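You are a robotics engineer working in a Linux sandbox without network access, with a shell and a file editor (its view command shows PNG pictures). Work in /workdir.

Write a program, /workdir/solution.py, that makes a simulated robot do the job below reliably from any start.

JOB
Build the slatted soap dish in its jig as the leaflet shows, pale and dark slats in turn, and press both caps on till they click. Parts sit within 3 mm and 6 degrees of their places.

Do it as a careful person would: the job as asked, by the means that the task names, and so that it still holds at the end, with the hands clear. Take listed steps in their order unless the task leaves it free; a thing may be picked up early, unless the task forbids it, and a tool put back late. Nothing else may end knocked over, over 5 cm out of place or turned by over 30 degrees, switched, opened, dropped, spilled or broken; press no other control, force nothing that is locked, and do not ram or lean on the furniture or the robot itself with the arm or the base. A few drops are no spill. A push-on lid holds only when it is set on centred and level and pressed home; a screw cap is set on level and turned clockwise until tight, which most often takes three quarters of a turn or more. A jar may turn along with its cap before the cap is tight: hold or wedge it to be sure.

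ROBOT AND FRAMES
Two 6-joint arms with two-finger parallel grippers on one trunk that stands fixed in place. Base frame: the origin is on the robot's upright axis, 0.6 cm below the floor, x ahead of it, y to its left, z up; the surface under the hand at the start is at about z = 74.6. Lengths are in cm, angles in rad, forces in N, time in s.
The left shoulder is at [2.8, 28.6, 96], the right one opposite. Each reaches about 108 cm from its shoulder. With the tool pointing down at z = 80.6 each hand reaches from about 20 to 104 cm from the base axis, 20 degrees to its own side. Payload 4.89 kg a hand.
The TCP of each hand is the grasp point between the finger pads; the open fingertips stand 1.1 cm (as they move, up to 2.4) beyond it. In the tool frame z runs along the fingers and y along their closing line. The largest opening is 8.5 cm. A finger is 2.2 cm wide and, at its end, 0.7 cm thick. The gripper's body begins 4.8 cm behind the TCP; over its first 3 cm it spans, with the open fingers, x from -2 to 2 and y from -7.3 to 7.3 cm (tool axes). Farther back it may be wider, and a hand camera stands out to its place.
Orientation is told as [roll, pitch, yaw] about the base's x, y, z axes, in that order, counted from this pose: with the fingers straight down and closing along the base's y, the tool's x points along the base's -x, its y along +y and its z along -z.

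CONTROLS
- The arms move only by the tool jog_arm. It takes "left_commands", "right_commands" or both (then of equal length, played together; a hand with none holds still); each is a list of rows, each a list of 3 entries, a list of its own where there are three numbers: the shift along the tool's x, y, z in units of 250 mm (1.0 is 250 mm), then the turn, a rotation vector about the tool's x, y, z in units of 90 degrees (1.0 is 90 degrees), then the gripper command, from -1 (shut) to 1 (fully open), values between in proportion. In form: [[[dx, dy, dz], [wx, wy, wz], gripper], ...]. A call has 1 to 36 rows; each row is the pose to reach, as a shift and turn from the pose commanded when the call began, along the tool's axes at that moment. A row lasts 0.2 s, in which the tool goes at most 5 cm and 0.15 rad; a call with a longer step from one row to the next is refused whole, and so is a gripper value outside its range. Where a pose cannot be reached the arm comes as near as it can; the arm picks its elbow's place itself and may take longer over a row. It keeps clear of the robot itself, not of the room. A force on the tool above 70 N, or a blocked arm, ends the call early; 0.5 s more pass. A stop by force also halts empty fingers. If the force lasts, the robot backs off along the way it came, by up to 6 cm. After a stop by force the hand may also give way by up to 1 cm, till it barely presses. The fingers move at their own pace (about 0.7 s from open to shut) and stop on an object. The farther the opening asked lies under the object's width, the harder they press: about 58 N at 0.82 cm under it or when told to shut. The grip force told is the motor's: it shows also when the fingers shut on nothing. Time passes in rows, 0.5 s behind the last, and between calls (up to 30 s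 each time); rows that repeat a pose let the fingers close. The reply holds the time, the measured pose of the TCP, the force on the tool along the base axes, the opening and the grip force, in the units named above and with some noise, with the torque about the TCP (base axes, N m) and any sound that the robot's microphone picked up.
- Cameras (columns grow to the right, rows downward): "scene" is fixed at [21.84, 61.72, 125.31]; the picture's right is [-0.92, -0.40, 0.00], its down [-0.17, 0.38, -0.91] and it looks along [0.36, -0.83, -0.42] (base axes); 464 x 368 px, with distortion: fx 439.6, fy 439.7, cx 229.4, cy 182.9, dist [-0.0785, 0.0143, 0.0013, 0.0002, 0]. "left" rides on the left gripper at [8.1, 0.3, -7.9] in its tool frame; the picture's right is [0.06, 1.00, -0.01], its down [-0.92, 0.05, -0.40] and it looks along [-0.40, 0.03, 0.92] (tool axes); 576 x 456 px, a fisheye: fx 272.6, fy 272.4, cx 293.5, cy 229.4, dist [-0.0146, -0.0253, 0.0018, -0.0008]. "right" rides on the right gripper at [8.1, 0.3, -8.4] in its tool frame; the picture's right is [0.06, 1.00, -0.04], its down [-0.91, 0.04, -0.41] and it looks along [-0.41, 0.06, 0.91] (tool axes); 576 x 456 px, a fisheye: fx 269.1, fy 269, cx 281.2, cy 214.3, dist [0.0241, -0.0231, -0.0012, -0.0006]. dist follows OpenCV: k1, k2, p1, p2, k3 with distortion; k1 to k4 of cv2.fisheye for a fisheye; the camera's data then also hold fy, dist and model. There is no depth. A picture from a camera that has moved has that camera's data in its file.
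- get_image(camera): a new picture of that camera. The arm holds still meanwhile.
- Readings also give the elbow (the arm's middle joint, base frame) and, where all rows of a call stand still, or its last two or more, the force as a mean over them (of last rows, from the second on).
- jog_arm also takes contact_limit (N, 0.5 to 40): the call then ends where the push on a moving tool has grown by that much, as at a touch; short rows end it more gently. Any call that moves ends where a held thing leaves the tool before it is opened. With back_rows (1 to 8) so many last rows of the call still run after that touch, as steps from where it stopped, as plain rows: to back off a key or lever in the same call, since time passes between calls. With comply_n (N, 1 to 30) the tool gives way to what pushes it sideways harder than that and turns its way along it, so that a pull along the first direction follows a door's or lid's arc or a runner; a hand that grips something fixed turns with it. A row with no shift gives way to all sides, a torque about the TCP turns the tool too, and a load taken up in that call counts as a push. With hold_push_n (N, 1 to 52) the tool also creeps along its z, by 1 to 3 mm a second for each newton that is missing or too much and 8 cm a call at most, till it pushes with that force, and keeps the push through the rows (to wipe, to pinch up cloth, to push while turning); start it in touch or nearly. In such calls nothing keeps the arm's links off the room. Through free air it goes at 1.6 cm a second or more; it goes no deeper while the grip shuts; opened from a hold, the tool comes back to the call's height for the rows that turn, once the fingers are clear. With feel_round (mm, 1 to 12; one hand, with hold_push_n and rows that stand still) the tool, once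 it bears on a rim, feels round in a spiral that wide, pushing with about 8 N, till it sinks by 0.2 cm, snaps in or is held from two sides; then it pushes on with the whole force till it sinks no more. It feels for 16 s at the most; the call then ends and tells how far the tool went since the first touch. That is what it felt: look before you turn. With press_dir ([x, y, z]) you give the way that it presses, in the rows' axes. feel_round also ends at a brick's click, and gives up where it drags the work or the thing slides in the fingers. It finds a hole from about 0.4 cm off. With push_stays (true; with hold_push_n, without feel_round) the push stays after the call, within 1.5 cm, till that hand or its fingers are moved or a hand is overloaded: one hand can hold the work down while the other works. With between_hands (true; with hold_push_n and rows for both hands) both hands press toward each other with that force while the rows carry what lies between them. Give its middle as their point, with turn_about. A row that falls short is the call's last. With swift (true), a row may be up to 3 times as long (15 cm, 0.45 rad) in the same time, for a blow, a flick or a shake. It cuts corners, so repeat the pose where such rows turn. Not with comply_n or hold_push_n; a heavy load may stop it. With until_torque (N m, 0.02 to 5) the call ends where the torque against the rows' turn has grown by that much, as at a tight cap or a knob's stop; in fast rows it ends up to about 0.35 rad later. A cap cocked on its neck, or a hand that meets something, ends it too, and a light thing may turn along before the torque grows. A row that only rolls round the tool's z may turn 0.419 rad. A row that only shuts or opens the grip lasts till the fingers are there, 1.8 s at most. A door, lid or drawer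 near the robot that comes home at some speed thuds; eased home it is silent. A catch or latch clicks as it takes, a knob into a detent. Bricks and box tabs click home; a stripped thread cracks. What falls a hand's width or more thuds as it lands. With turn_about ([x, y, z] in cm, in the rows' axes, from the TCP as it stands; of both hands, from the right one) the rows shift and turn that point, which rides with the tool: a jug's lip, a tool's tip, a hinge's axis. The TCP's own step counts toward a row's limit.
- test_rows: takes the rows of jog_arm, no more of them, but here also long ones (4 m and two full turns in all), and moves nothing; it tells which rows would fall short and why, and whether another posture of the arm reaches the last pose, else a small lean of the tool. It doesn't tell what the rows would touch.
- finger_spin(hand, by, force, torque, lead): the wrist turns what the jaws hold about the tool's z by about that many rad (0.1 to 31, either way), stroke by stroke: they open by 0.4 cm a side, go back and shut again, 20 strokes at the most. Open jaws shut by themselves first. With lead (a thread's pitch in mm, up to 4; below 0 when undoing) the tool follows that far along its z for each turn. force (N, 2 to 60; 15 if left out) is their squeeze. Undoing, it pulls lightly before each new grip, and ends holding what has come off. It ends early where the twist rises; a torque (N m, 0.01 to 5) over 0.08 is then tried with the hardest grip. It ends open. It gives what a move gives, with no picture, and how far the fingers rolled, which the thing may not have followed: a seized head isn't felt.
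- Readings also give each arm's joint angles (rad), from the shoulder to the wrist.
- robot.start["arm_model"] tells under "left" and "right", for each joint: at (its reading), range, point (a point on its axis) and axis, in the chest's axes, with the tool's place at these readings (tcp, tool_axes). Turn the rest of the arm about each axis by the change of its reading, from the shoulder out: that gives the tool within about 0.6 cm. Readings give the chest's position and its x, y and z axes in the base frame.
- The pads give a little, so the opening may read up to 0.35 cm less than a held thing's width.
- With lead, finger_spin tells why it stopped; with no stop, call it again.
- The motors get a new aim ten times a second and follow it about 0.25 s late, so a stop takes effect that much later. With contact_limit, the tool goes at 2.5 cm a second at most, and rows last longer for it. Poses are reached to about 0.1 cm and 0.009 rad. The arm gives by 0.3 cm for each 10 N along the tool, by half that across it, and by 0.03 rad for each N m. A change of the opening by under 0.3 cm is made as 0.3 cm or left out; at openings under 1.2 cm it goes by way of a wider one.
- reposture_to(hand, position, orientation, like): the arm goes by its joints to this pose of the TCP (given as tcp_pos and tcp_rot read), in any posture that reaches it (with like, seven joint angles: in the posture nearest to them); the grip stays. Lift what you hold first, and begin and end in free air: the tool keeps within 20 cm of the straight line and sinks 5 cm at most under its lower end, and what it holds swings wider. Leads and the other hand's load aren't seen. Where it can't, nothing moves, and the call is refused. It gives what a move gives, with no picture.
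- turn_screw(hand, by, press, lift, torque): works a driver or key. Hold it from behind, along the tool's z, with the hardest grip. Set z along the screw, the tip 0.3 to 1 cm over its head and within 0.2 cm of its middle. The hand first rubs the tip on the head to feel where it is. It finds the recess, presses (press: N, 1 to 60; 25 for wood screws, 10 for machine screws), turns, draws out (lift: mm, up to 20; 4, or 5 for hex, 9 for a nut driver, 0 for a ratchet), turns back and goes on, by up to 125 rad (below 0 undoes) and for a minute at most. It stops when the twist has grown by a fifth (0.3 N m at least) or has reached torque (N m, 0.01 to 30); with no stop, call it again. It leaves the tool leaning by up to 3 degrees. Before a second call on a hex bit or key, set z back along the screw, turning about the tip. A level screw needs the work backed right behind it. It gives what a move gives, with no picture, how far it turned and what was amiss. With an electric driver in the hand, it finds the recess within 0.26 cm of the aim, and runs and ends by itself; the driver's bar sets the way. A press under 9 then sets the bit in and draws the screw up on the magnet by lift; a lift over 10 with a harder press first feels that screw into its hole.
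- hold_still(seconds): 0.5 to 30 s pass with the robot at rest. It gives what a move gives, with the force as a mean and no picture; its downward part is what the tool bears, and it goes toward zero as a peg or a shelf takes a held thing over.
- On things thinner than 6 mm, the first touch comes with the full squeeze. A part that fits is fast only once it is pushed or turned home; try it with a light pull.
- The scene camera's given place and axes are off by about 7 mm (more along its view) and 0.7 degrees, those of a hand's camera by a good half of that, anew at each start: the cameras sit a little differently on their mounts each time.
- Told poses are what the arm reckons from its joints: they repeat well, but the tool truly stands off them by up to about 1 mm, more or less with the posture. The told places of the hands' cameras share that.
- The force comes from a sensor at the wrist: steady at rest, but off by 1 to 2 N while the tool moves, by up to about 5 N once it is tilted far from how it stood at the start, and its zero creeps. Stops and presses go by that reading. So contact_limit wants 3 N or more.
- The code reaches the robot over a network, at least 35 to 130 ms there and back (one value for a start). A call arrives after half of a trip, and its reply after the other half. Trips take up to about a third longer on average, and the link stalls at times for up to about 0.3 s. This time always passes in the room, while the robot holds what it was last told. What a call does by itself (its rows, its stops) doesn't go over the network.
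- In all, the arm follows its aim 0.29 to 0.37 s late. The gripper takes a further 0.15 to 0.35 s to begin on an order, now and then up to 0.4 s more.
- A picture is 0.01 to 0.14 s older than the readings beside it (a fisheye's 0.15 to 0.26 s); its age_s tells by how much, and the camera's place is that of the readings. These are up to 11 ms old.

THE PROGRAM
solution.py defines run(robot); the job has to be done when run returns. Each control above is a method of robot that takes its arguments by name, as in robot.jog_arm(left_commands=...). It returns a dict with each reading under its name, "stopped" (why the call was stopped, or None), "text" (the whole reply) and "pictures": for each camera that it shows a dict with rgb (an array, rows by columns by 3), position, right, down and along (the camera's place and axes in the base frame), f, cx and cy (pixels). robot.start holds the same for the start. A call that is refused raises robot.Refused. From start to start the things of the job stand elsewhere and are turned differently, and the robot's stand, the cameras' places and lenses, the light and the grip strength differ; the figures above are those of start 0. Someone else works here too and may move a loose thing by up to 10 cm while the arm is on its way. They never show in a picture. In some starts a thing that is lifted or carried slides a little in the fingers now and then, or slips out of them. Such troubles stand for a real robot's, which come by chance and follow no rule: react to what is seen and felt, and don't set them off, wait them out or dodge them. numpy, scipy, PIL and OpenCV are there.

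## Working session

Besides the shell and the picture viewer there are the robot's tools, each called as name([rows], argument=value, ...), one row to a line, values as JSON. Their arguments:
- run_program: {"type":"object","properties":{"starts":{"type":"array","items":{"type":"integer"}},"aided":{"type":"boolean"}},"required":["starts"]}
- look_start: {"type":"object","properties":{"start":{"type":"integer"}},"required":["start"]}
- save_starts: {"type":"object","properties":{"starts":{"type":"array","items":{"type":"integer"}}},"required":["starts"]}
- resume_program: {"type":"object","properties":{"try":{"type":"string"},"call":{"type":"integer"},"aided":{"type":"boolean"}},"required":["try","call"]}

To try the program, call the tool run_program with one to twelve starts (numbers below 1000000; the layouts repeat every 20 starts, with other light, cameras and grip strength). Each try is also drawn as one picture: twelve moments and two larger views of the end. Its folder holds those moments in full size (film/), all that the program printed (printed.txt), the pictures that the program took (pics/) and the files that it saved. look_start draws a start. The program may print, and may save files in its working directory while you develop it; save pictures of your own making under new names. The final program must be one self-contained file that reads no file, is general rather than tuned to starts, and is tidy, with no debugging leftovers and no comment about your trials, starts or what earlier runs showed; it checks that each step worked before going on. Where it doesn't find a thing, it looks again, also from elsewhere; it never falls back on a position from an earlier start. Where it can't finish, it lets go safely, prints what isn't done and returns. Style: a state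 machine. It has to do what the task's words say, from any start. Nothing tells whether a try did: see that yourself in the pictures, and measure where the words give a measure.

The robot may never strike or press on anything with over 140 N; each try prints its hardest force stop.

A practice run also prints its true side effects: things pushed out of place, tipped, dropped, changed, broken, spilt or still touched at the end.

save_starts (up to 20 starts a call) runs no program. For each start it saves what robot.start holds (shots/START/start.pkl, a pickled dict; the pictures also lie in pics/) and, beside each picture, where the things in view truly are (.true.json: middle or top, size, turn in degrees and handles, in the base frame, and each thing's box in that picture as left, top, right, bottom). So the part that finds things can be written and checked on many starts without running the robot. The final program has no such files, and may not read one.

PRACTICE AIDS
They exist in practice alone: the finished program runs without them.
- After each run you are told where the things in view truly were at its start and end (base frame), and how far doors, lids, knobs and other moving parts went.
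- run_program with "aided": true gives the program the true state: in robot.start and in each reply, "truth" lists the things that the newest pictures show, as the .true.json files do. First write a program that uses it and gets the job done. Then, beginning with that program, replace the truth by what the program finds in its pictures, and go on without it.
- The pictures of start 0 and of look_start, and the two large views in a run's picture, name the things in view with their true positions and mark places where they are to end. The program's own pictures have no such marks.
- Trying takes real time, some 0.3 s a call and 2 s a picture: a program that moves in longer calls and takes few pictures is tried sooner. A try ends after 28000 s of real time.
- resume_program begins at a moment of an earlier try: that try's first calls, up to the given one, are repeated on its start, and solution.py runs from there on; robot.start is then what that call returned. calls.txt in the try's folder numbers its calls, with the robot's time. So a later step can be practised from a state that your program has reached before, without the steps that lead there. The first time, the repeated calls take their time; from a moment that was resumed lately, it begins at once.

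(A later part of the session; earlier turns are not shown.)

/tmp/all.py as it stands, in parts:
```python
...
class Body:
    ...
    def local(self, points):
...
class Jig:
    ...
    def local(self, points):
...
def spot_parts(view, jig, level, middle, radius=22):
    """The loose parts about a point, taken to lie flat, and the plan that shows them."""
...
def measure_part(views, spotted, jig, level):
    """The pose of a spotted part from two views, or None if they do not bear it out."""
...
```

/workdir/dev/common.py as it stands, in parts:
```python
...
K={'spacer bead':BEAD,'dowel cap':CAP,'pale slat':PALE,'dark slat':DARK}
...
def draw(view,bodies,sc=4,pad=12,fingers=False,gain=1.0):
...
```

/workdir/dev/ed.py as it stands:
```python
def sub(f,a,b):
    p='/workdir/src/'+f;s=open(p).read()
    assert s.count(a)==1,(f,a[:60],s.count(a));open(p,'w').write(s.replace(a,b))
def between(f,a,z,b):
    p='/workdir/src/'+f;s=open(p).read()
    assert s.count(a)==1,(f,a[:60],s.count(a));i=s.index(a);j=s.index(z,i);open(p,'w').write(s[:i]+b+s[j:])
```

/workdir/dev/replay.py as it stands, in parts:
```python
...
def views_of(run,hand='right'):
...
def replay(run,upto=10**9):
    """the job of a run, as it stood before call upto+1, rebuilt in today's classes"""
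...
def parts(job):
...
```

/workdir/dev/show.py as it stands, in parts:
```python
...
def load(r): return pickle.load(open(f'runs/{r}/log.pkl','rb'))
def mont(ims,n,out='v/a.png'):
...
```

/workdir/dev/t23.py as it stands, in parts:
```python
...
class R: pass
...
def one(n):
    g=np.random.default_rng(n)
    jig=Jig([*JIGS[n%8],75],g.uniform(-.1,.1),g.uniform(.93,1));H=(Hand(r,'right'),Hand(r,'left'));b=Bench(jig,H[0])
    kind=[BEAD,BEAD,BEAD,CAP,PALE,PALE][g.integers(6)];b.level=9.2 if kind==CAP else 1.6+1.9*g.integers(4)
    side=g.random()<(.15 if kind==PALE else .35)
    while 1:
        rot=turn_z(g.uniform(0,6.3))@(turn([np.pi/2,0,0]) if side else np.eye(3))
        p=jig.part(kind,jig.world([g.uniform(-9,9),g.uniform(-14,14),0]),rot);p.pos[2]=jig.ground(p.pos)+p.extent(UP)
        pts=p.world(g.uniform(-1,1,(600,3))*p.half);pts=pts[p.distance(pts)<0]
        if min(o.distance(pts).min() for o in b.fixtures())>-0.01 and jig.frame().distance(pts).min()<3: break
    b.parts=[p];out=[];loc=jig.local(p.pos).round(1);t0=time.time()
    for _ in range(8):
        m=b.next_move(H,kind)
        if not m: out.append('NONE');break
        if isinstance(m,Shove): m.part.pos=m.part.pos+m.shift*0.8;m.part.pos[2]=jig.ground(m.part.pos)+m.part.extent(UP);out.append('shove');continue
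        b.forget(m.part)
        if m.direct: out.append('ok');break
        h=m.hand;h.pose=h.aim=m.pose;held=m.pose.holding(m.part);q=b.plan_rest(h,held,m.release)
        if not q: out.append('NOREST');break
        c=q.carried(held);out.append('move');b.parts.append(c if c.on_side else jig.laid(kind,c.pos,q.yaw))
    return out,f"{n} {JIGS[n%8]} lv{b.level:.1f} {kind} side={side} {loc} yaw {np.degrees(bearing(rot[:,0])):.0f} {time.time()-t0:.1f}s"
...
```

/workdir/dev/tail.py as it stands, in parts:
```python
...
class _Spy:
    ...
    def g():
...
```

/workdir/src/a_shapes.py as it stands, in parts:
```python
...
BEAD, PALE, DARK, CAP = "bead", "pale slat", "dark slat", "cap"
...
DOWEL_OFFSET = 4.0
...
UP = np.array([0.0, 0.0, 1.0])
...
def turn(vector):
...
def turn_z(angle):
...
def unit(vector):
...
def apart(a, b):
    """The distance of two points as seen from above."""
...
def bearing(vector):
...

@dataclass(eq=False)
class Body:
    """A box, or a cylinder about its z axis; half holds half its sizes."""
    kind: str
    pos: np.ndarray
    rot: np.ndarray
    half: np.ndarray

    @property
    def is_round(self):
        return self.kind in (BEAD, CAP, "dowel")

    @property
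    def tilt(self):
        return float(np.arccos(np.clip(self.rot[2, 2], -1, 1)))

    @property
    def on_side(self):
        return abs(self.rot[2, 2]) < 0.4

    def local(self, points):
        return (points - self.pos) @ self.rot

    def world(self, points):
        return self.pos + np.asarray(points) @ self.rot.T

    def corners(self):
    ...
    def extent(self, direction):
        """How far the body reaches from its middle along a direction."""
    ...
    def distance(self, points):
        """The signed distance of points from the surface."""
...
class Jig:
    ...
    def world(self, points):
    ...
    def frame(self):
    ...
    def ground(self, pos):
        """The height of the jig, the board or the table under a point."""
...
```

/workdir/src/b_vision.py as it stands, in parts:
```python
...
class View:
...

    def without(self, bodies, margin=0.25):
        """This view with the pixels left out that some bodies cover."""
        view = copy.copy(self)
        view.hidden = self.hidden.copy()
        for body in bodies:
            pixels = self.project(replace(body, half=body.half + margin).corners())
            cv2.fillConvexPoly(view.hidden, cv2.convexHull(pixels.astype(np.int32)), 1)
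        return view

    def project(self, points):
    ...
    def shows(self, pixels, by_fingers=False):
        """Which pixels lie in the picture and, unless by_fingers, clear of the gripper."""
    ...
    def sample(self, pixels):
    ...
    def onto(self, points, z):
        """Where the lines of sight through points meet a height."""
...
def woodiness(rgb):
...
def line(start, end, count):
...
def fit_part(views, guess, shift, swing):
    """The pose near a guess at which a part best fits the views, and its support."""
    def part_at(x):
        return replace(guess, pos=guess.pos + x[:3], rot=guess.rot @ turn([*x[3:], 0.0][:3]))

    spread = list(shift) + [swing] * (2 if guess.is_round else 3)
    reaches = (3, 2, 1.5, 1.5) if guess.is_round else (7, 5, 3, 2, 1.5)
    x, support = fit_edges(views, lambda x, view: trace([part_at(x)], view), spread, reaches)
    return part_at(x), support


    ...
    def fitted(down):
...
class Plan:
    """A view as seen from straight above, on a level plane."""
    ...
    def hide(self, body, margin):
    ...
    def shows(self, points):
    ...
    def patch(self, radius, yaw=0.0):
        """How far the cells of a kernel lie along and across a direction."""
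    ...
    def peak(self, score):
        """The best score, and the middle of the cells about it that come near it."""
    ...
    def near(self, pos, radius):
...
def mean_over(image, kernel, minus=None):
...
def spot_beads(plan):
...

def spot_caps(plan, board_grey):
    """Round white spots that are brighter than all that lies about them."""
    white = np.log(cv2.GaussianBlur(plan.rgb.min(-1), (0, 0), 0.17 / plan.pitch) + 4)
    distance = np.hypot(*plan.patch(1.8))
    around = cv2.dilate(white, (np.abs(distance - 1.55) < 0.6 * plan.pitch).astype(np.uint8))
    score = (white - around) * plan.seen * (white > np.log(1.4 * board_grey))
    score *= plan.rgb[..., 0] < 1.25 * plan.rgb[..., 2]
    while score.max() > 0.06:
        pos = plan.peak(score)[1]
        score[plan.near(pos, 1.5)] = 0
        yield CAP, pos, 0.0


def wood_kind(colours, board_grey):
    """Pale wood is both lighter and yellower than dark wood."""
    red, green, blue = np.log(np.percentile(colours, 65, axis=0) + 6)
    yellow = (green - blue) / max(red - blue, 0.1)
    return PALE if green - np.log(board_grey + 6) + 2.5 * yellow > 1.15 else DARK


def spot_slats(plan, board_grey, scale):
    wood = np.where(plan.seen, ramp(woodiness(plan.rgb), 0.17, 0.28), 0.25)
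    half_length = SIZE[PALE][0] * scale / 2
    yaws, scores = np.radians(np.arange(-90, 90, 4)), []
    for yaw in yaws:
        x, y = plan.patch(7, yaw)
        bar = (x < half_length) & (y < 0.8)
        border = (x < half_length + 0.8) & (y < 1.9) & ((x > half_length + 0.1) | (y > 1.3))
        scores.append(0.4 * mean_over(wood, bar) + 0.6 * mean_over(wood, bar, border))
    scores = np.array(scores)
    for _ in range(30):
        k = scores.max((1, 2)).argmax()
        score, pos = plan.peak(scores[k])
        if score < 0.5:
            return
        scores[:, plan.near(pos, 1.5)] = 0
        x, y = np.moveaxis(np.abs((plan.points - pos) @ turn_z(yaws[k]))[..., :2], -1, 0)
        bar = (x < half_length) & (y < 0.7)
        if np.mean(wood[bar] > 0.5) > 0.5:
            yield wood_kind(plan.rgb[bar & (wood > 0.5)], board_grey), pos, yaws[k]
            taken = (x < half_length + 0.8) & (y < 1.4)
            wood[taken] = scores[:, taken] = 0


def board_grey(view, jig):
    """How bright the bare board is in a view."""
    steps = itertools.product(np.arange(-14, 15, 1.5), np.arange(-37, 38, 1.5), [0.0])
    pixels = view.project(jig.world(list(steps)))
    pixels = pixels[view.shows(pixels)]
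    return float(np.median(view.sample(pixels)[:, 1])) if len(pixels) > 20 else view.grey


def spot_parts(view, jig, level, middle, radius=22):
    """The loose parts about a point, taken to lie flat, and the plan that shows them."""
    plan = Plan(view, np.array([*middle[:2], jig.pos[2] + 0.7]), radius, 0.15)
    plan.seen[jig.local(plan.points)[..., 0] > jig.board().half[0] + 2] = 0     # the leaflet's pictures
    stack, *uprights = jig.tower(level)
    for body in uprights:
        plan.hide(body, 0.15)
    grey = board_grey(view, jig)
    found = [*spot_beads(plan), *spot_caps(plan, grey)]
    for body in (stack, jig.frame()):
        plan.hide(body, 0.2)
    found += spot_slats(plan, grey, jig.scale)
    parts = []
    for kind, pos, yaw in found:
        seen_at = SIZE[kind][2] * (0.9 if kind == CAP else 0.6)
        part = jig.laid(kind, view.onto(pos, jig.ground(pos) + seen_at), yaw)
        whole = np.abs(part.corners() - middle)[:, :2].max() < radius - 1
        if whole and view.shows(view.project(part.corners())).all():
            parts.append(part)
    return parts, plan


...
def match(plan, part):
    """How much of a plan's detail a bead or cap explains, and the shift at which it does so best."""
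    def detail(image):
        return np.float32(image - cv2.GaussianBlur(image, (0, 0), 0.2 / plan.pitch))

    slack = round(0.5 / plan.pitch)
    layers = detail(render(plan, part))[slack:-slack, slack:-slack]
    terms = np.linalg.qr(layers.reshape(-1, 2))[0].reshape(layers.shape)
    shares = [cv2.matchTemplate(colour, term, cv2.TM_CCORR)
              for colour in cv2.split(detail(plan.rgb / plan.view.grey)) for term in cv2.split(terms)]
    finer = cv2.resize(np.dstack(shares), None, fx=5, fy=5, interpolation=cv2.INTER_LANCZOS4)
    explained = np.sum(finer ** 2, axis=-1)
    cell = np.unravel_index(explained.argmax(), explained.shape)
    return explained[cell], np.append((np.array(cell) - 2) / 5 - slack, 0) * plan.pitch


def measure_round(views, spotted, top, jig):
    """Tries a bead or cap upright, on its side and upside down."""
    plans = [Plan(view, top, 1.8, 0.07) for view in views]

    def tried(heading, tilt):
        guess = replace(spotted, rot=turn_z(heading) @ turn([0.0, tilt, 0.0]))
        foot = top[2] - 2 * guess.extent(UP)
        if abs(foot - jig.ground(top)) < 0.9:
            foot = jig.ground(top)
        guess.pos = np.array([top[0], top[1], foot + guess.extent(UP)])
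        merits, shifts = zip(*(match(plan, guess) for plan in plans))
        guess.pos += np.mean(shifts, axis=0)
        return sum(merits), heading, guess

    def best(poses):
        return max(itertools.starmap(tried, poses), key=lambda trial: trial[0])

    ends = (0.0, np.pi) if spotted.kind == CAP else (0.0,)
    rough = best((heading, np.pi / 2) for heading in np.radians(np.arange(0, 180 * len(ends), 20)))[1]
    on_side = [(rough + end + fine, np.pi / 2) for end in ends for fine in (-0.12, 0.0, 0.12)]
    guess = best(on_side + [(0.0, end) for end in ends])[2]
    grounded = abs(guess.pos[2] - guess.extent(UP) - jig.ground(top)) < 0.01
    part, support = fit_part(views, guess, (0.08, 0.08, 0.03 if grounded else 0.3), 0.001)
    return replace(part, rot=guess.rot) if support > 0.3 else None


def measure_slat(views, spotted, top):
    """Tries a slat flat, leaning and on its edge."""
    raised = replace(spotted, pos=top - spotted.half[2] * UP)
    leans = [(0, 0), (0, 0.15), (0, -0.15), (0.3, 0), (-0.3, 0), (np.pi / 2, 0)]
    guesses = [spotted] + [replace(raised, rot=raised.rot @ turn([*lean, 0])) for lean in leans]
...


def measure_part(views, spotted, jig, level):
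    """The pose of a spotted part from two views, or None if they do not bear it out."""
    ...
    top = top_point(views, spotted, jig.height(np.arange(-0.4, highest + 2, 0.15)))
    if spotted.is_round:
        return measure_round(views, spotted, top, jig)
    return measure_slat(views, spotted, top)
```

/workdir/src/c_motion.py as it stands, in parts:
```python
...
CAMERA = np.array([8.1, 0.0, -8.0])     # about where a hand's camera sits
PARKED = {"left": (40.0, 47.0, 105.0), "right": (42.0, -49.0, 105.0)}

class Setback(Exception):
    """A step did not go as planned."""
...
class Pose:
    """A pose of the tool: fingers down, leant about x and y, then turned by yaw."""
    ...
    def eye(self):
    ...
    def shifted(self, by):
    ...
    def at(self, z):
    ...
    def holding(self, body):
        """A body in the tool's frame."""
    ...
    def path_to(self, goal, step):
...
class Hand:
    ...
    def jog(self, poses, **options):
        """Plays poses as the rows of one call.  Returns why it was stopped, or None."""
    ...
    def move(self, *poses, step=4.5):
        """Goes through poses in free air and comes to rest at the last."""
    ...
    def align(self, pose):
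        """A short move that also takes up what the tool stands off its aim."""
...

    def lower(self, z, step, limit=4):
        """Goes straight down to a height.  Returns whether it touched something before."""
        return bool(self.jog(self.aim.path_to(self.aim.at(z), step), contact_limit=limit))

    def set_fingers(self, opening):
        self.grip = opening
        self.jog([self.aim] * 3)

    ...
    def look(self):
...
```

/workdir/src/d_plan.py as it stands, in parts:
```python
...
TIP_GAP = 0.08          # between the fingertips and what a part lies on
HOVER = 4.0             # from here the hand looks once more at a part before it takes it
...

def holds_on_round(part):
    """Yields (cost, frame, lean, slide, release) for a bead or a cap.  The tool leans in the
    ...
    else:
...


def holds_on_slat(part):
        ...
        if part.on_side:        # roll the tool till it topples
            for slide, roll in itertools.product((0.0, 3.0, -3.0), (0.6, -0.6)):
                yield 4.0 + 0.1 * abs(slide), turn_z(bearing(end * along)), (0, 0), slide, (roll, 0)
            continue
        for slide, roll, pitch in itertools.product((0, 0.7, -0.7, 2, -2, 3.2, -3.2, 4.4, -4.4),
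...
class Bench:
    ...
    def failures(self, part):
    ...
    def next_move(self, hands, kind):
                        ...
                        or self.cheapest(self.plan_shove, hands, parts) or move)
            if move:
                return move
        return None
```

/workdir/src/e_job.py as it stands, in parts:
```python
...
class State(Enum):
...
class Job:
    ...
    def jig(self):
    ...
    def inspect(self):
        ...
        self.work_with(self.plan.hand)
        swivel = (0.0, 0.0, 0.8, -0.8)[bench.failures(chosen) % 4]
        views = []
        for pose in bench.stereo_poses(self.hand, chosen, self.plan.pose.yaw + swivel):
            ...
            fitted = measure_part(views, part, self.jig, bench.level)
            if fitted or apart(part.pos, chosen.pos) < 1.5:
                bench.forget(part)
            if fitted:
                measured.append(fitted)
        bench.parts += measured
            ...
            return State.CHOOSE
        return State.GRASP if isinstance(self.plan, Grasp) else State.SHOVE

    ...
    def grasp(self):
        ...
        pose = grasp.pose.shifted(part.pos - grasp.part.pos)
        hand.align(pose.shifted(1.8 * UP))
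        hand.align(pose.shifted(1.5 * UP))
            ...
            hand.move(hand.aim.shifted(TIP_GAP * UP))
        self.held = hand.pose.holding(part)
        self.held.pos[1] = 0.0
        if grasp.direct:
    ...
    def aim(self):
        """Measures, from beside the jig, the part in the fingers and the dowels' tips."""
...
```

```bash
cd /workdir; cat > /tmp/e7.py <<'EOF'
import sys;sys.path.insert(0,'/workdir/dev')
from ed import *
A,B,C,D,E='a_shapes.py b_vision.py c_motion.py d_plan.py e_job.py'.split()
between(B,'def measure_round','def measure_slat','''def crossing(views, points):
    """Where the views' lines of sight, each through its point, come closest."""
    rays = [unit(point - view.eye) for view, point in zip(views, points)]
    across = [np.eye(3) - np.outer(ray, ray) + 1e-4 * np.eye(3) for ray in rays]
    return np.linalg.solve(sum(across), sum(map(np.dot, across, points)))


def measure_round(views, spotted, top, jig):
    """Tries a bead or cap upright, on its side and upside down."""
    plans = [Plan(view, top, 2.0, 0.07) for view in views]

    def tried(heading, tilt):
        guess = replace(spotted, rot=turn_z(heading) @ turn([0.0, tilt, 0.0]))
        guess.pos = top + (0.2 - guess.extent(UP)) * UP
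        merits, shifts = zip(*(match(plan, guess) for plan in plans))
        guess.pos = crossing(views, guess.pos + shifts)
        return sum(merits) * (1.0 if tilt else 1.05), heading, guess

    def best(poses):
        return max(itertools.starmap(tried, poses), key=lambda trial: trial[0])

    ends = (0.0, np.pi) if spotted.kind == CAP else (0.0,)
    rough = best((heading, np.pi / 2) for heading in np.radians(np.arange(0, 180 * len(ends), 20)))[1]
    on_side = [(rough + end + fine, np.pi / 2) for end in ends for fine in (-0.12, 0.0, 0.12)]
    guess = best(on_side + [(0.0, end) for end in ends])[2]
    resting = jig.ground(guess.pos) + guess.extent(UP)
    grounded = guess.pos[2] < resting + 0.35
    if grounded:
        guess.pos = np.mean([view.onto(guess.pos, resting) for view in views], axis=0)
    part, support = fit_part(views, guess, (0.08, 0.08, 0.03 if grounded else 0.1), 0.001)
    return replace(part, rot=guess.rot) if support > 0.3 else None


''')
sub(B,'slack = round(0.5 / plan.pitch)','slack = round(0.7 / plan.pitch)')
sub(B,'''def board_grey(view''','''def spot_hole_pairs(plan, board_grey, scale):
    """Slats by their two holes, for where they lie on other wood."""
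    light = np.log(cv2.GaussianBlur(plan.rgb[..., 0], (0, 0), 0.15 / plan.pitch) + 6)
    ring = np.abs(np.hypot(*plan.patch(0.8)) - 0.65) < 0.6 * plan.pitch
    wood = (woodiness(plan.rgb) > 0.17) * plan.seen
    score = (cv2.erode(light, ring.astype(np.uint8)) - light) * (mean_over(wood, ring) > 0.75)
    holes = []
    while score.max() > 0.2:
        holes.append(plan.peak(score)[1])
        score[plan.near(holes[-1], 1.5)] = 0
    for first, second in itertools.combinations(holes, 2):
        if 0.95 < apart(first, second) / (2 * DOWEL_OFFSET * scale) < 1.12:
            colours = plan.view.colours(line(first, second, 9)[0])
            if np.all(woodiness(colours) > 0.17):
                yield wood_kind(colours, board_grey), (first + second) / 2, bearing(second - first)


def board_grey(view''')
between(B,'''    for body in (stack, jig.frame()):''','''    parts = []''','''    plan.hide(stack, 0.1)
    pierced = list(spot_hole_pairs(plan, grey, jig.scale))
    plan.hide(jig.frame(), 0.2)
    found += pierced + [bar for bar in spot_slats(plan, grey, jig.scale)
                        if all(jig.part(kind, pos, turn_z(yaw)).distance(bar[1]) > 0 for kind, pos, yaw in pierced)]
''')
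EOF
python /tmp/e7.py; python dev/t21.py a 013_start126 013_start113 013_start105 013_start100 012_start103 012_start116 012_start106 012_start110 | cut -c 10-140 | grep -vE '\[ ?-?0\.0[0-9]? +-?0\.0?[0-9]? +-?0\.0?[0-9]? *\] tilt (90/(8[5-9]|90)|180/180)' | head -50
```

```text
126 324 bead [-6.   2.7  1.4] [1.61 0.16 0.39] tilt 90/180 hd 100 yaw 77.0 alt 0.743 (90, 160)
126 340 bead [-4.3  3.   1.7] [-0.09 -0.04  0.27] tilt 90/90 hd 100 yaw -168.0 alt 0.534 (90, 0)
126 340 bead [-6.   2.7  1.4] [1.39 0.1  1.07] tilt 90/180 hd 107 yaw 77.0 alt 0.611 (90, 80)
126 394 bead [-5.2 16.1  1.7] [-0.42 -0.51  0.8 ] tilt 90/90 hd 107 yaw -169.0 alt 0.649 (90, 160)
126 436 bead [-5.2 16.1  1.7] [-0.01 -0.05  0.16] tilt 90/90 hd 100 yaw -169.0 alt 0.477 (90, 160)
126 482 bead [-5.3 15.9  1.7] [-0.05 -0.06  0.42] tilt 90/90 hd 93 yaw -175.0 alt 0.754 (0, 0)
126 482 bead [-6.8 15.7  1.4] [1.45 0.04 0.71] tilt 90/180 hd 93 yaw 71.0 alt 0.754 (0, 0)
126 508 bead [-5.1 15.9  1.7] [-1.53 -0.03 -0.13] tilt 0/90 hd 0 yaw -175.0 alt 0.444 (90, 160)
126 523 bead [-9.3 20.   1.7] [-0.1   0.01  0.11] tilt 90/90 hd 107 yaw -175.0 alt 0.644 (90, 80)
126 539 bead [-3.3 20.   1.7] [-0.05 -0.06  0.33] tilt 90/90 hd 93 yaw -176.0 alt 0.549 (90, 0)
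126 554 bead [-7.6 26.   1.4] [ 0.04 -1.94  0.22] tilt 90/0 hd 93 yaw 153.0 alt 0.546 (90, 0)
126 590 bead [-11.4  15.9   1.7] [0.06 0.01 0.19] tilt 90/90 hd 93 yaw -176.0 alt 0.527 (0, 0)
126 590 bead [-12.8  15.8   1.4] [1.46 0.01 0.5 ] tilt 90/180 hd 93 yaw 71.0 alt 0.522 (0, 0)
126 677 bead [-3.3  5.1  1.3] [ 0.02 -0.01 -0.07] tilt 0/17 hd 0 yaw 151.0 alt 0.558 (90, 67)
126 745 bead not spotted [ 1.2 -1.9  7.6] 180
126 n 128 mean [ 0.04 -0.02  0.1 ] sd [0.3  0.18 0.14] 0.40s
113 161 pale slat [-2.1 -3.4  2. ] [-0.06 -0.09 -0.14] tilt 5/174 
113 208 pale slat [-3.9 -3.4  1. ] [ 0.04 -0.05 -0.09] tilt 92/90 
113 231 pale slat [-3.9 -3.4  1. ] [-0.18 -0.04 -0.05] tilt 79/90 
113 235 pale slat [-3.9 -3.4  1. ] [-0.01 -0.04 -0.02] tilt 89/90 
113 389 pale slat [-3.9 -3.4  1. ] [-0.02 -0.06 -0.08] tilt 89/90 
113 n 27 mean [-0.01 -0.06 -0.07] sd [0.05 0.03 0.03] 0.42s
105 385 pale slat [-4.4 -1.1  1.4] [-0.01  0.07 -0.07] tilt 10/10 
105 n 47 mean [0.01 0.03 0.04] sd [0.03 0.03 0.04] 0.41s
100 371 dark slat [-6.6  5.   1.1] [ 0.1  -0.02 -0.1 ] tilt 85/90 
100 387 dark slat [-6.6  5.   1.1] [ 0.07 -0.   -0.12] tilt 88/90 
100 391 dark slat [-17.5 -26.    0.5] [-0.   -0.01 -0.1 ] tilt 11/9 
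100 497 dark slat [-6.6  5.   1.1] [ 0.4   0.84 -0.09] tilt 55/90 
100 512 dark slat [-6.6  5.   1.1] [-0.   -0.02 -0.11] tilt 89/90 
100 538 dark slat [-6.4  5.   1.1] [-0.72 -0.01 -1.57] tilt 108/90 
100 561 pale slat not measured [-8.3  4.3  0.6] 180
100 561 dark slat not measured [-6.4  5.   1.1] 90
100 585 dark slat [-6.4  5.   1.1] [-0.37 -0.2  -0.86] tilt 88/90 
100 766 dark slat [-8.  12.1  0.6] [ 0.03 -0.11 -0.09] tilt 10/0 
100 822 dark slat [ 6.1 18.   0.6] [-0.02 -0.04 -0.14] tilt 7/0 
100 838 dark slat [10.1 16.   0.6] [ 0.07 -0.02 -0.11] tilt 5/0 
100 854 dark slat not spotted [ 8.  22.   0.6] 0
100 n 105 mean [ 0.01 -0.02 -0.09] sd [0.1  0.09 0.17] 0.37s
103 158 dark slat [-16.1  -6.3   0.5] [-0.08  0.01  0.01] tilt 6/0 
103 467 cap [-12.    2.1   0.7] [ 0.    0.02 -0.04] tilt 180/180 hd 0 yaw -2.0 alt 0.875 (0, 0)
103 499 cap [10.   1.8  0.7] [ 0.    0.01 -0.05] tilt 180/180 hd 0 yaw 0.0 alt 0.846 (0, 0)
103 516 cap [  9.8 -11.5   0.8] [ 0.03  0.11 -0.01] tilt 90/86 hd -87 yaw 2.0 alt 0.897 (90, 93)
103 n 33 mean [-0.01  0.03 -0.04] sd [0.04 0.03 0.03] 0.43s
116 451 dark slat [-17.5 -27.6   0.2] [ 0.05  0.05 -0.06] tilt 15/13 
116 467 dark slat [-17.5 -27.6   0.2] [ 0.03  0.03 -0.07] tilt 14/13 
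116 487 dark slat [-17.5 -27.6   0.2] [ 0.01  0.05 -0.09] tilt 5/13 
116 n 26 mean [ 0.03  0.01 -0.03] sd [0.03 0.04 0.04] 0.40s
106 n 25 mean [ 0.02  0.   -0.04] sd [0.04 0.03 0.02] 0.42s
110 n 22 mean [ 0.01 -0.03  0.02] sd [0.02 0.03 0.03] 0.40s
```

```bash
cd /workdir; cat > /tmp/e8.py <<'EOF'
import sys;sys.path.insert(0,'/workdir/dev')
from ed import *
A,B,C,D,E='a_shapes.py b_vision.py c_motion.py d_plan.py e_job.py'.split()
between(D,'''@dataclass(eq=False)
class Grasp''','def holds_on_round','''@dataclass(eq=False)
class Move:
    """What a hand is to do about a part; by itself, no more than a closer look."""
    cost: float
    hand: Hand
    part: Body
    pose: Pose


@dataclass(eq=False)
class Grasp(Move):
    """A way to take a part.  If it cannot be threaded directly from that hold, it is to be
    set down with the tool at the lean given as release."""
    width: float
    opening: float
    release: tuple
    direct: bool


@dataclass(eq=False)
class Shove(Move):
    """A push with the shut fingers, from the pose by a shift."""
    shift: np.ndarray


''')
sub(D,'''            for slide, roll in itertools.product((0.0, 3.0, -3.0), (0.6, -0.6)):
                yield 4.0 + 0.1 * abs(slide), turn_z(bearing(end * along)), (0, 0), slide, (roll, 0)
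''','''            for slide, side, roll in itertools.product((0, 3, -3, 4.4, -4.4), (1, -1), (0.0, 0.2)):
                yield (4.0 + 0.1 * abs(slide) + 6 * roll, turn_z(bearing(end * along)),
                       (side * roll, 0), slide, (-0.6 * side, 0))
''')
sub(D,'''            if move:
                return move
        return None''','''            if move:
                return move
        looks = (Move(0.0, self.builder, part, Pose(part.pos)) for part in wanted if self.failures(part) < 3)
        return next(looks, None)''')
sub(E,'''            if fitted or apart(part.pos, chosen.pos) < 1.5:''','''            if fitted or tries or apart(part.pos, chosen.pos) < 1.5:''')
sub(E,'''        swivel = (0.0, 0.0, 0.8, -0.8)[bench.failures(chosen) % 4]
''','''        tries = bench.failures(chosen)
        swivel = (0.0, 0.0, 0.8, -0.8)[tries % 4]
''')
sub(E,'''        return State.GRASP if isinstance(self.plan, Grasp) else State.SHOVE''','''        return {Grasp: State.GRASP, Shove: State.SHOVE}.get(type(self.plan), State.CHOOSE)''')
between(C,'    def lower(','    def set_fingers','''    def lower(self, z, step, limit=4):
        """Goes straight down to a height, or till a touch.  Returns whether it felt one."""
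        before, rows = self.push, self.aim.path_to(self.aim.at(z), step)
        return bool(self.jog(rows + rows[-1:] * 2, contact_limit=limit)) or self.push - before > 1.3

''')
between(E,'''        hand.align(pose.shifted(1.8 * UP))''','''        self.held = hand.pose.holding(part)
        self.held.pos[1]''','''        hand.align(pose.shifted((HOVER - 0.5) * UP))
        if hand.lower(pose.pos[2] + 1.8, 0.4):
            raise Setback("the hand came down on something")
        hand.align(pose.shifted(1.5 * UP))
        unloaded = hand.push
        if any(hand.lower(pose.pos[2] - depth, 0.15) for depth in (0.1, 0.2, 0.3, 0.4)):
            if hand.pose.pos[2] > pose.pos[2] + 0.35:
                raise Setback("the fingers came down on something")
            if part.tilt < 0.05:
                part.pos[2] += hand.pose.pos[2] + TIP_GAP - pose.pos[2]
            hand.move(hand.aim.shifted((TIP_GAP + 0.05 + ARM_GIVE * (hand.push - unloaded)) * UP))
''')
sub(C,'''PARKED = ''','''ARM_GIVE = 0.03                         # cm for each N along the tool
PARKED = ''')
EOF
python /tmp/e8.py; cat > dev/t19.py <<'EOF'
from replay import *
job=replay(sys.argv[1]);parts(job);b=job.bench;print(b.level,job.jig.pos,job.jig.yaw)
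for p in b.parts:
  if p.kind==job.kind:
    P=b.parts;b.parts=[q for q in P if q is p or q.kind!=p.kind]
    for f in (b.plan_grasp,b.plan_shove):
        t=time.time();g=f(job.right,p);print(p.kind,g and (g.cost,g.pose,getattr(g,'shift',0)),time.time()-t)
    b.parts=P
EOF
python dev/t19.py 013_start113
```

```text
   cap [57.6  2.  76.2] [-8.7 26.8  0.7] 0 0
   cap [ 69.  -28.3  76.4] [ 3.9 -3.1  0.8] 0 90
   dark slat [ 66.8 -35.1  76. ] [ 1.9 -9.9  0.4] 39 0
   pale slat [ 61.9 -26.5  75. ] [-3.2 -1.5 -0.6] -91 109
   pale slat [ 60.8 -28.6  75.8] [-4.3 -3.7  0.2] -86 77
   bead [55.6 -4.1 76. ] [-10.4  20.6   0.4] 0 0
   bead [54.2 12.7 76. ] [-12.4  37.4   0.4] 0 0
5.4 [ 65.235 -25.108  75.579] -0.03659337044657048
pale slat None 0.10116171836853027
pale slat None 0.07620358467102051
pale slat None 0.10096311569213867
pale slat None 0.07706618309020996
```

```bash
cd /workdir; cat > dev/t24.py <<'EOF'
from replay import *
ims=[]
for a in sys.argv[1:]:
    run,i0,kind=a.split(',')
    j,S=pickle.load(open(f'/tmp/set_{run}.pkl','rb'))
    for i,W,t,lv in S:
        c=np.array(t['centre'])
        if i!=int(i0) or kind not in t['name']: continue
        f=[p for v in W for p in spot_parts(v,j,lv,c,12)[0] if apart(p.pos,c)<4 and not p.is_round]
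        M=[measure_part(W,p,j,lv) for p in f]
        print(a,j.local(c).round(1),[(j.local(p.pos).round(1),m and (m.pos-c).round(1),m and round(m.tilt,2)) for p,m in zip(f,M)])
        for v in W: ims.append(draw(v,[m for m in M if m] or f,2,14)[:330,:330])
mont(ims,4)
EOF
python dev/t24.py 013_start113,389,pale 013_start100,497,dark 013_start100,585,dark 012_start116,487,dark | sed 's/array//g'
```

```text
013_start113,389,pale [-3.9 -3.4  1. ] [(([-4.1, -3.7,  0.5]), ([-0. , -0.1, -0.1]), 1.56), (([-3.8, -4. ,  0.5]), ([-0. , -0.1, -0.1]), 1.56)]
013_start100,497,dark [-6.6  5.   1.1] [(([-9.6,  4.2,  0.5]), ([-2.9, -0.7, -0.6]), 0.0), (([-6.5,  6.7,  0.5]), ([-0.4,  1.9, -1.6]), 1.96), (([-9.4,  4.2,  0.5]), ([-2.9, -0.7, -0.6]), 0.0), (([-6.3,  6.3,  0.5]), ([ 0.4,  0.8, -0.1]), 0.96)]
013_start100,585,dark [-6.4  5.   1.1] [(([-8.2,  4.4,  0.5]), ([-1.8, -0.6, -0.4]), 0.0), (([-6.8,  6. ,  0.5]), ([ 0.,  0., -0.]), 1.53), (([-8.5,  4.3,  0.5]), ([-1.8, -0.6, -0.4]), 0.0), (([-6.9,  4.9,  0.5]), ([-0.4, -0.2, -0.9]), 1.54)]
012_start116,487,dark [-17.5 -27.6   0.2] [(([-17.4, -27.6,  -0.4]), ([ 0. ,  0.1, -0.1]), 0.08), (([-17.4, -27.9,  -0.4]), ([ 0. ,  0.1, -0.1]), 0.08)]
```

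View /workdir/v/a.png

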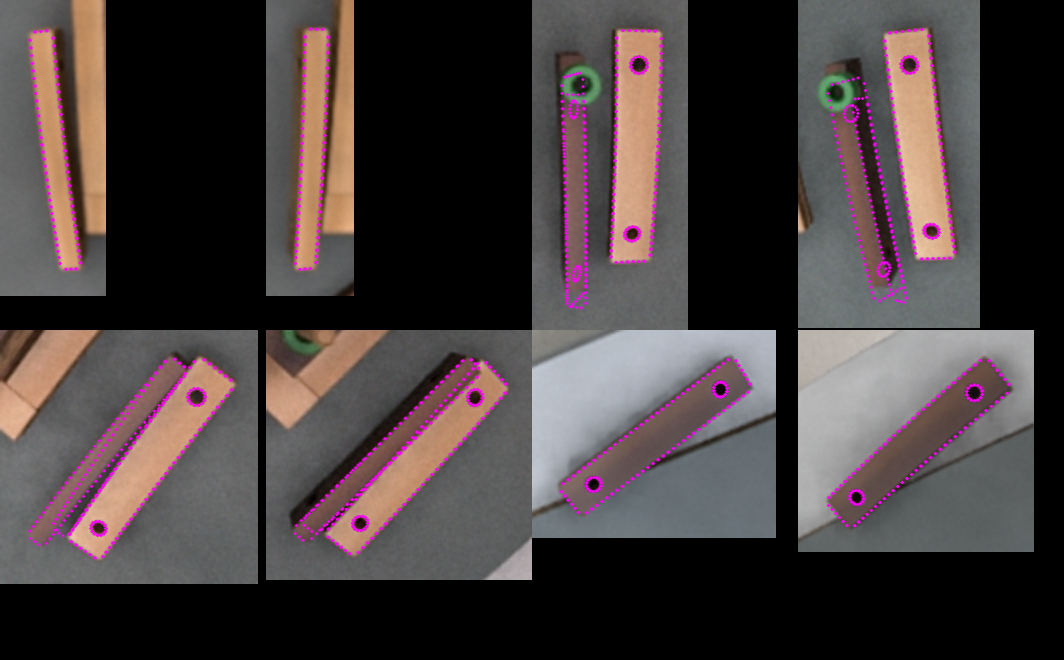

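```bash
cd /workdir; cat > /tmp/e9.py <<'EOF'
import sys;sys.path.insert(0,'/workdir/dev')
from ed import *
A,B,C,D,E='a_shapes.py b_vision.py c_motion.py d_plan.py e_job.py'.split()
between(B,'def measure_slat','def measure_part','''def measure_slat(views, spotted, top, jig):
    """Tries a slat flat, leaning and on its edge."""
    def trials():
        yield spotted, (0.4, 0.4, 0.4), 0.15
        for lean in (0, 0), (0, 0.15), (0, -0.15), (0.3, 0), (-0.3, 0), (0.7, 0), (-0.7, 0):
            rot = spotted.rot @ turn([*lean, 0])
            yield replace(spotted, pos=top - spotted.half[2] * rot[:, 2], rot=rot), (0.4, 0.4, 0.4), 0.15
        for along, across in itertools.product((0, 1.2, -1.2), (0, 0.7, -0.7)):
            pos = top + spotted.rot @ [along, across, 0]
            pos[2] = jig.ground(pos) + spotted.half[1]
            on_edge = replace(spotted, pos=pos, rot=spotted.rot @ turn([np.pi / 2, 0, 0]))
            yield on_edge, (0.4, 0.4, 0.03), (0.003, 0.15, 0.003)

    best, best_support = None, 0.5
    for trial in trials():
        part, support = fit_part(views, *trial)
        sunk = max(jig.ground(corner) - corner[2] for corner in replace(part, half=part.half - 0.3).corners())
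        if support > best_support and sunk < 0.2:
            best, best_support = part, support + 0.03
        if best_support > 0.88 + 0.1 * part.on_side:
            break
    if best and best.tilt < 0.08:
        best.rot = turn_z(bearing(best.rot[:, 0])) @ turn([0, -np.arcsin(best.rot[2, 0]), 0])
    return best


''')
sub(B,'''    if spotted.is_round:
        return measure_round(views, spotted, top, jig)
    return measure_slat(views, spotted, top)''','''    return (measure_round if spotted.is_round else measure_slat)(views, spotted, top, jig)''')
sub(B,'''    spread = list(shift) + [swing] * (2 if guess.is_round else 3)''','''    spread = [*shift, *np.broadcast_to(swing, 2 if guess.is_round else 3)]''')
sub(E,'''            if fitted:
                measured.append(fitted)''','''            if fitted and all(other.distance(fitted.pos) > 0 for other in measured):
                measured.append(fitted)''')
EOF
python /tmp/e9.py; python dev/t21.py s 013_start126 013_start113 013_start105 013_start100 012_start103 012_start116 012_start106 012_start110 | cut -c 10-140 ; python dev/t23.py 200;  dev/tr.sh 013_start100 '#[3-6][0-9][0-9] s(6|9) (insp|grasp|shove)' 170
```

```text
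126 n 28 mean [ 0.  -0.   0.1] sd [0.03 0.03 0.03] 0.29s
113 161 pale slat [-2.1 -3.4  2. ] [-0.06 -0.09 -0.14] tilt 5/174 
113 208 pale slat [-3.9 -3.4  1. ] [-0.01 -0.05 -0.05] tilt 90/90 
113 231 pale slat [-3.9 -3.4  1. ] [ 0.   -0.04 -0.04] tilt 90/90 
113 235 pale slat [-3.9 -3.4  1. ] [ 0.01 -0.04 -0.03] tilt 90/90 
113 389 pale slat [-3.9 -3.4  1. ] [-0.   -0.05 -0.07] tilt 90/90 
113 n 11 mean [-0.02 -0.06 -0.06] sd [0.04 0.02 0.04] 0.40s
105 385 pale slat [-4.4 -1.1  1.4] [-0.01  0.07 -0.07] tilt 10/10 
105 n 14 mean [0.03 0.03 0.06] sd [0.03 0.03 0.06] 0.31s
100 371 dark slat [-6.6  5.   1.1] [ 0.02 -0.01 -0.09] tilt 90/90 
100 387 dark slat [-6.6  5.   1.1] [ 0.02 -0.   -0.1 ] tilt 90/90 
100 391 dark slat [-17.5 -26.    0.5] [-0.   -0.01 -0.1 ] tilt 11/9 
100 497 dark slat [-6.6  5.   1.1] [ 0.01 -0.03 -0.09] tilt 90/90 
100 512 dark slat [-6.6  5.   1.1] [-0.02 -0.02 -0.1 ] tilt 90/90 
100 538 dark slat [-6.4  5.   1.1] [-0.06  0.01 -0.11] tilt 90/90 
100 561 pale slat not measured [-8.3  4.3  0.6] 180
100 561 dark slat->pale slat [-6.4  5.   1.1] [-0.02  0.73 -0.06] tilt 90/90 
100 585 dark slat [-6.4  5.   1.1] [-0.01  0.01 -0.05] tilt 90/90 
100 766 dark slat [-8.  12.1  0.6] [ 0.03 -0.11 -0.09] tilt 10/0 
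100 822 dark slat [ 6.1 18.   0.6] [-0.02 -0.04 -0.14] tilt 7/0 
100 838 dark slat [10.1 16.   0.6] [ 0.07 -0.02 -0.11] tilt 5/0 
100 854 dark slat not spotted [ 8.  22.   0.6] 0
100 n 52 mean [ 0.01 -0.02 -0.08] sd [0.04 0.11 0.05] 0.34s
103 158 dark slat [-16.1  -6.3   0.5] [-0.08  0.01  0.01] tilt 6/0 
103 n 6 mean [-0.03  0.02 -0.03] sd [0.04 0.02 0.04] 0.29s
116 451 dark slat [-17.5 -27.6   0.2] [ 0.05  0.05 -0.06] tilt 15/13 
116 467 dark slat [-17.5 -27.6   0.2] [ 0.03  0.03 -0.07] tilt 14/13 
116 487 dark slat [-17.5 -27.6   0.2] [ 0.01  0.05 -0.09] tilt 5/13 
116 n 8 mean [ 0.03  0.03 -0.02] sd [0.02 0.02 0.05] 0.33s
106 n 5 mean [-0.01 -0.   -0.02] sd [0.05 0.03 0.03] 0.28s
110 n 5 mean [ 0.01 -0.05  0.06] sd [0.03 0.02 0.02] 0.29smultiprocessing.pool.RemoteTraceback: 
"""
Traceback (most recent call last):
  File "/workdir/dev/t23.py", line 22, in one
    if m.direct: out.append('ok');break
       ^^^^^^^^
AttributeError: 'Move' object has no attribute 'direct'
"""

The above exception was the direct cause of the following exception:

Traceback (most recent call last):
  File "/workdir/dev/t23.py", line 30, in <module>
    with Pool(2) as P: Z=P.map(one,range(int(sys.argv[1])))
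                         ~~~~~^^^^^^^^^^^^^^^^^^^^^^^^^^^^^
AttributeError: 'Move' object has no attribute 'direct'
```

```bash
cd /workdir; cat > /tmp/e10.py <<'EOF'
import sys;sys.path.insert(0,'/workdir/dev')
from ed import *
A,B,C,D,E='a_shapes.py b_vision.py c_motion.py d_plan.py e_job.py'.split()
sub(B,'''    if best and best.tilt < 0.08:
''','''    if best is None:
        return None
    ridge = best.world(line([-3, 0, 0], [3, 0, 0], 15)[0]) + best.half[2 - best.on_side] * UP
    best.kind = wood_kind(views[-1].colours(ridge), board_grey(views[-1], jig))
    if best.tilt < 0.08:
''')
EOF
python /tmp/e10.py; sed -i "s/if not m: out.append('NONE');break/if type(m) not in(Grasp,Shove): out.append('NONE');break/" dev/t23.py; sed -i "s/if not m: out.append/if type(m) not in(Grasp,Shove): out.append/" dev/t10.py
cat > dev/t25.py <<'EOF'
from replay import *
for f in sorted(glob.glob('/tmp/set_*.pkl')):
    j,S=pickle.load(open(f,'rb'));R={PALE:[],DARK:[]}
    for i,W,t,lv in S:
        k=K[t['name']]
        if k in R and t['tilt']%170<20:
            p=j.part(k,t['centre'],turn_z(np.radians(t['yaw'])))
            for v in W:
                pts=p.world(line([-3,0,.5],[3,0,.5],15)[0])
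                if not v.shows(v.project(pts)).all(): continue
                r,g,b=np.log(np.percentile(v.colours(pts),65,axis=0)+6)
                R[k].append(g-np.log(board_grey(v,j)+6)+2.5*(g-b)/max(r-b,.1))
    print(f[9:-4],{k:np.percentile(v,[0,50,100]).round(2).tolist() for k,v in R.items() if v})
EOF
python dev/mkset.py 011_start20 011_start21 011_start22 011_start24 011_start33 011_start36 012_start107 012_start117; python dev/t25.py; python dev/t23.py 200
```

```text
011_start20 {'pale slat': [1.53, 1.6, 1.65], 'dark slat': [0.19, 0.21, 0.24]}
011_start21 {'pale slat': [1.68, 1.69, 1.77], 'dark slat': [0.22, 0.31, 0.62]}
011_start22 {'pale slat': [1.78, 1.95, 2.12], 'dark slat': [0.52, 0.65, 0.75]}
011_start24 {'pale slat': [1.64, 1.64, 1.78], 'dark slat': [0.27, 0.31, 0.43]}
011_start33 {'pale slat': [1.69, 1.76, 2.27], 'dark slat': [0.36, 0.45, 0.72]}
011_start36 {'pale slat': [1.72, 1.92, 2.1], 'dark slat': [0.55, 0.58, 0.63]}
012_start103 {'pale slat': [1.43, 1.55, 1.63], 'dark slat': [0.08, 0.24, 0.42]}
012_start106 {'pale slat': [1.6, 1.82, 1.87], 'dark slat': [0.42, 0.45, 0.48]}
012_start107 {'pale slat': [1.53, 1.7, 1.87], 'dark slat': [0.17, 0.32, 0.35]}
012_start110 {'pale slat': [1.63, 1.72, 1.83], 'dark slat': [0.25, 0.4, 0.53]}
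012_start116 {'pale slat': [1.52, 1.64, 1.95], 'dark slat': [-0.1, 0.29, 0.49]}
012_start117 {'pale slat': [1.75, 1.86, 1.91], 'dark slat': [0.55, 0.61, 0.77]}
013_start100 {'pale slat': [1.44, 1.56, 1.76], 'dark slat': [-0.16, 0.3, 1.09]}
013_start105 {'pale slat': [1.26, 1.38, 1.67], 'dark slat': [-0.06, 0.08, 0.29]}
013_start113 {'pale slat': [1.65, 1.73, 2.01], 'dark slat': [0.32, 0.48, 0.61]}
013_start126 {'pale slat': [1.45, 2.47, 6.85], 'dark slat': [0.33, 0.37, 0.48]}
Counter({'ok': 108, 'move ok': 59, 'move move ok': 31, 'shove NONE': 1, 'shove move ok': 1})
shove NONE 7 (79, -9) lv9.2 cap side=True [4.3 4.5 0.8] yaw -25 2.3s
```

```bash
cd /workdir; cat > dev/t26.py <<'EOF'
from replay import *
def tone(v,j,pts):
    r,g,b=np.log(np.percentile(v.colours(pts),65,axis=0)+6);return np.array([g-np.log(board_grey(v,j)+6),2.5*(g-b)/max(r-b,.1)])
for f in sorted(glob.glob('/tmp/set_*.pkl')):
    j,S=pickle.load(open(f,'rb'));R={PALE:[],DARK:[]}
    for i,W,t,lv in S:
        k=K[t['name']]
        if k in R and t['tilt']%170<20:
            p=j.part(k,t['centre'],turn_z(np.radians(t['yaw'])))
            pts=p.world(line([-3,0,.5],[3,0,.5],15)[0])
            R[k]+=[tone(v,j,pts) for v in W if v.shows(v.project(pts)).all()]
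    V=[v for v in views_of(f[9:-4]) if v.st=='find_jig'][1:]
    d=np.median([tone(v,j,j.world(line([0,-2,1.55],[0,2,1.55],15)[0])) for v in V],0)
    p=np.median([tone(v,j,j.world(line([-2,-5,1.2],[-2,5,1.2],15)[0])) for v in V],0)
    print(f[9:-4],'pale',np.median(R[PALE],0).round(2),'rim',p.round(2),'dark',np.median(R[DARK],0).round(2),'base',d.round(2))
EOF
python dev/t26.py
```

```text
011_start20 pale [0.37 1.22] rim [0.46 1.29] dark [-0.27  0.48] base [-0.37  0.55]
011_start21 pale [0.34 1.35] rim [0.46 1.29] dark [-0.31  0.62] base [-0.48  0.77]
011_start22 pale [0.47 1.49] rim [0.47 1.36] dark [-0.16  0.84] base [-0.35  0.81]
011_start24 pale [0.41 1.28] rim [0.46 1.32] dark [-0.11  0.42] base [-0.33  0.55]
011_start33 pale [0.39 1.41] rim [0.45 1.38] dark [-0.32  0.81] base [-0.36  0.82]
011_start36 pale [0.49 1.43] rim [0.47 1.37] dark [-0.18  0.77] base [-0.44  0.76]
012_start103 pale [0.41 1.12] rim [0.48 1.14] dark [-0.21  0.45] base [-0.41  0.38]
012_start106 pale [0.38 1.35] rim [0.47 1.26] dark [-0.38  0.83] base [-0.4   0.78]
012_start107 pale [0.38 1.31] rim [0.47 1.23] dark [-0.2   0.46] base [-0.38  0.58]
012_start110 pale [0.37 1.3 ] rim [0.49 1.4 ] dark [-0.19  0.53] base [-0.41  0.68]
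012_start116 pale [0.29 1.33] rim [0.48 1.34] dark [-0.26  0.66] base [-0.51  0.75]
012_start117 pale [0.37 1.48] rim [0.48 1.39] dark [-0.25  0.91] base [-0.51  0.92]
013_start100 pale [0.4  1.16] rim [0.47 1.12] dark [-0.21  0.5 ] base [-0.43  0.42]
013_start105 pale [0.22 1.17] rim [0.48 1.18] dark [-0.28  0.41] base [-0.54  0.53]
013_start113 pale [0.41 1.31] rim [0.47 1.37] dark [-0.21  0.7 ] base [-0.34  0.72]
013_start126 pale [0.33 2.15] rim [0.48 1.37] dark [-0.18  0.56] base [-0.39  0.58]
```

```bash
cd /workdir; cat > /tmp/e11.py <<'EOF'
import sys;sys.path.insert(0,'/workdir/dev')
from ed import *
A,B,C,D,E='a_shapes.py b_vision.py c_motion.py d_plan.py e_job.py'.split()
sub(B,'''    if best is None:
        return None
    ridge = best.world(line([-3, 0, 0], [3, 0, 0], 15)[0]) + best.half[2 - best.on_side] * UP
    best.kind = wood_kind(views[-1].colours(ridge), board_grey(views[-1], jig))
    if best.tilt < 0.08:
''','''    if best and best.tilt < 0.08:
''')
sub(B,'''    def without(self''','''    def balanced(self, jig):
        """This view with the bare board as its neutral grey."""
        steps = itertools.product(np.arange(-14, 15, 1.5), np.arange(-37, 38, 1.5), [0.0])
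        pixels = self.project(jig.world(list(steps)))
        pixels = pixels[self.shows(pixels)]
        view = copy.copy(self)
        if len(pixels) > 20:
            board = np.median(self.sample(pixels), axis=0) + 4
            view.rgb, view.grey = self.rgb * (board[1] / board), float(board[1])
        return view

    def without(self''')
between(B,'def board_grey(view','def spot_parts','')
between(B,'def wood_kind(','def spot_slats','''def wood_tone(view, body):
    """A figure that is higher for pale wood, which is both lighter and yellower than dark wood."""
    steps = np.linspace(-0.8, 0.8, 7)
    points = body.world(np.array(list(itertools.product(steps, repeat=3))) * body.half)
    colours = view.colours(points[np.argsort(points[:, 2])[-49:]])
    woody = woodiness(colours) >= min(0.17, np.median(woodiness(colours)))
    red, green, blue = np.log(np.percentile(colours[woody], 65, axis=0) + 6)
    return green - np.log(view.grey) + 2 * (green - blue) / max(red - blue, 0.1)


''')
sub(B,'def spot_caps(plan, board_grey):','def spot_caps(plan):')
sub(B,'np.log(1.4 * board_grey)','np.log(1.35 * plan.view.grey)')
sub(B,'def spot_slats(plan, board_grey, scale):','def spot_bars(plan, scale):\n    """Slats as bars of wood; whether they are pale or dark is told later."""')
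sub(B,'yield wood_kind(plan.rgb[bar & (wood > 0.5)], board_grey), pos','yield PALE, pos')
sub(B,'def spot_hole_pairs(plan, board_grey, scale):','def spot_hole_pairs(plan, scale):')
between(B,'''        if 0.95 < apart(first''','\n\ndef spot_parts','''        spaced = 0.95 < apart(first, second) / (2 * DOWEL_OFFSET * scale) < 1.12
        if spaced and np.all(woodiness(plan.view.colours(line(first, second, 9)[0])) > 0.17):
            yield PALE, (first + second) / 2, bearing(second - first)
''')
between(B,'''    grey = board_grey(view, jig)''','''    parts = []''','''    found = [*spot_beads(plan), *spot_caps(plan)]
    plan.hide(stack, 0.1)
    for kind, pos, yaw in list(spot_hole_pairs(plan, jig.scale)):
        found.append((kind, pos, yaw))
        plan.hide(jig.part(kind, pos, turn_z(yaw)), 0.0)
    plan.hide(jig.frame(), 0.2)
    found += spot_bars(plan, jig.scale)
''')
sub(B,'''    return parts, plan
''','''    return parts
''')
EOF
python /tmp/e11.py; sed -n '/^def spot_parts/,/^# ---/p' src/b_vision.py
```

```text
def spot_parts(view, jig, level, middle, radius=22):
    """The loose parts about a point, taken to lie flat, and the plan that shows them."""
    plan = Plan(view, np.array([*middle[:2], jig.pos[2] + 0.7]), radius, 0.15)
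    plan.seen[jig.local(plan.points)[..., 0] > jig.board().half[0] + 2] = 0     # the leaflet's pictures
    stack, *uprights = jig.tower(level)
    for body in uprights:
        plan.hide(body, 0.15)
    found = [*spot_beads(plan), *spot_caps(plan)]
    plan.hide(stack, 0.1)
    for kind, pos, yaw in list(spot_hole_pairs(plan, jig.scale)):
        found.append((kind, pos, yaw))
        plan.hide(jig.part(kind, pos, turn_z(yaw)), 0.0)
    plan.hide(jig.frame(), 0.2)
    found += spot_bars(plan, jig.scale)
    parts = []
    for kind, pos, yaw in found:
        seen_at = SIZE[kind][2] * (0.9 if kind == CAP else 0.6)
        part = jig.laid(kind, view.onto(pos, jig.ground(pos) + seen_at), yaw)
        whole = np.abs(part.corners() - middle)[:, :2].max() < radius - 1
        if whole and view.shows(view.project(part.corners())).all():
            parts.append(part)
    return parts


# ---------------------------------------------------------------- measuring a loose part
```

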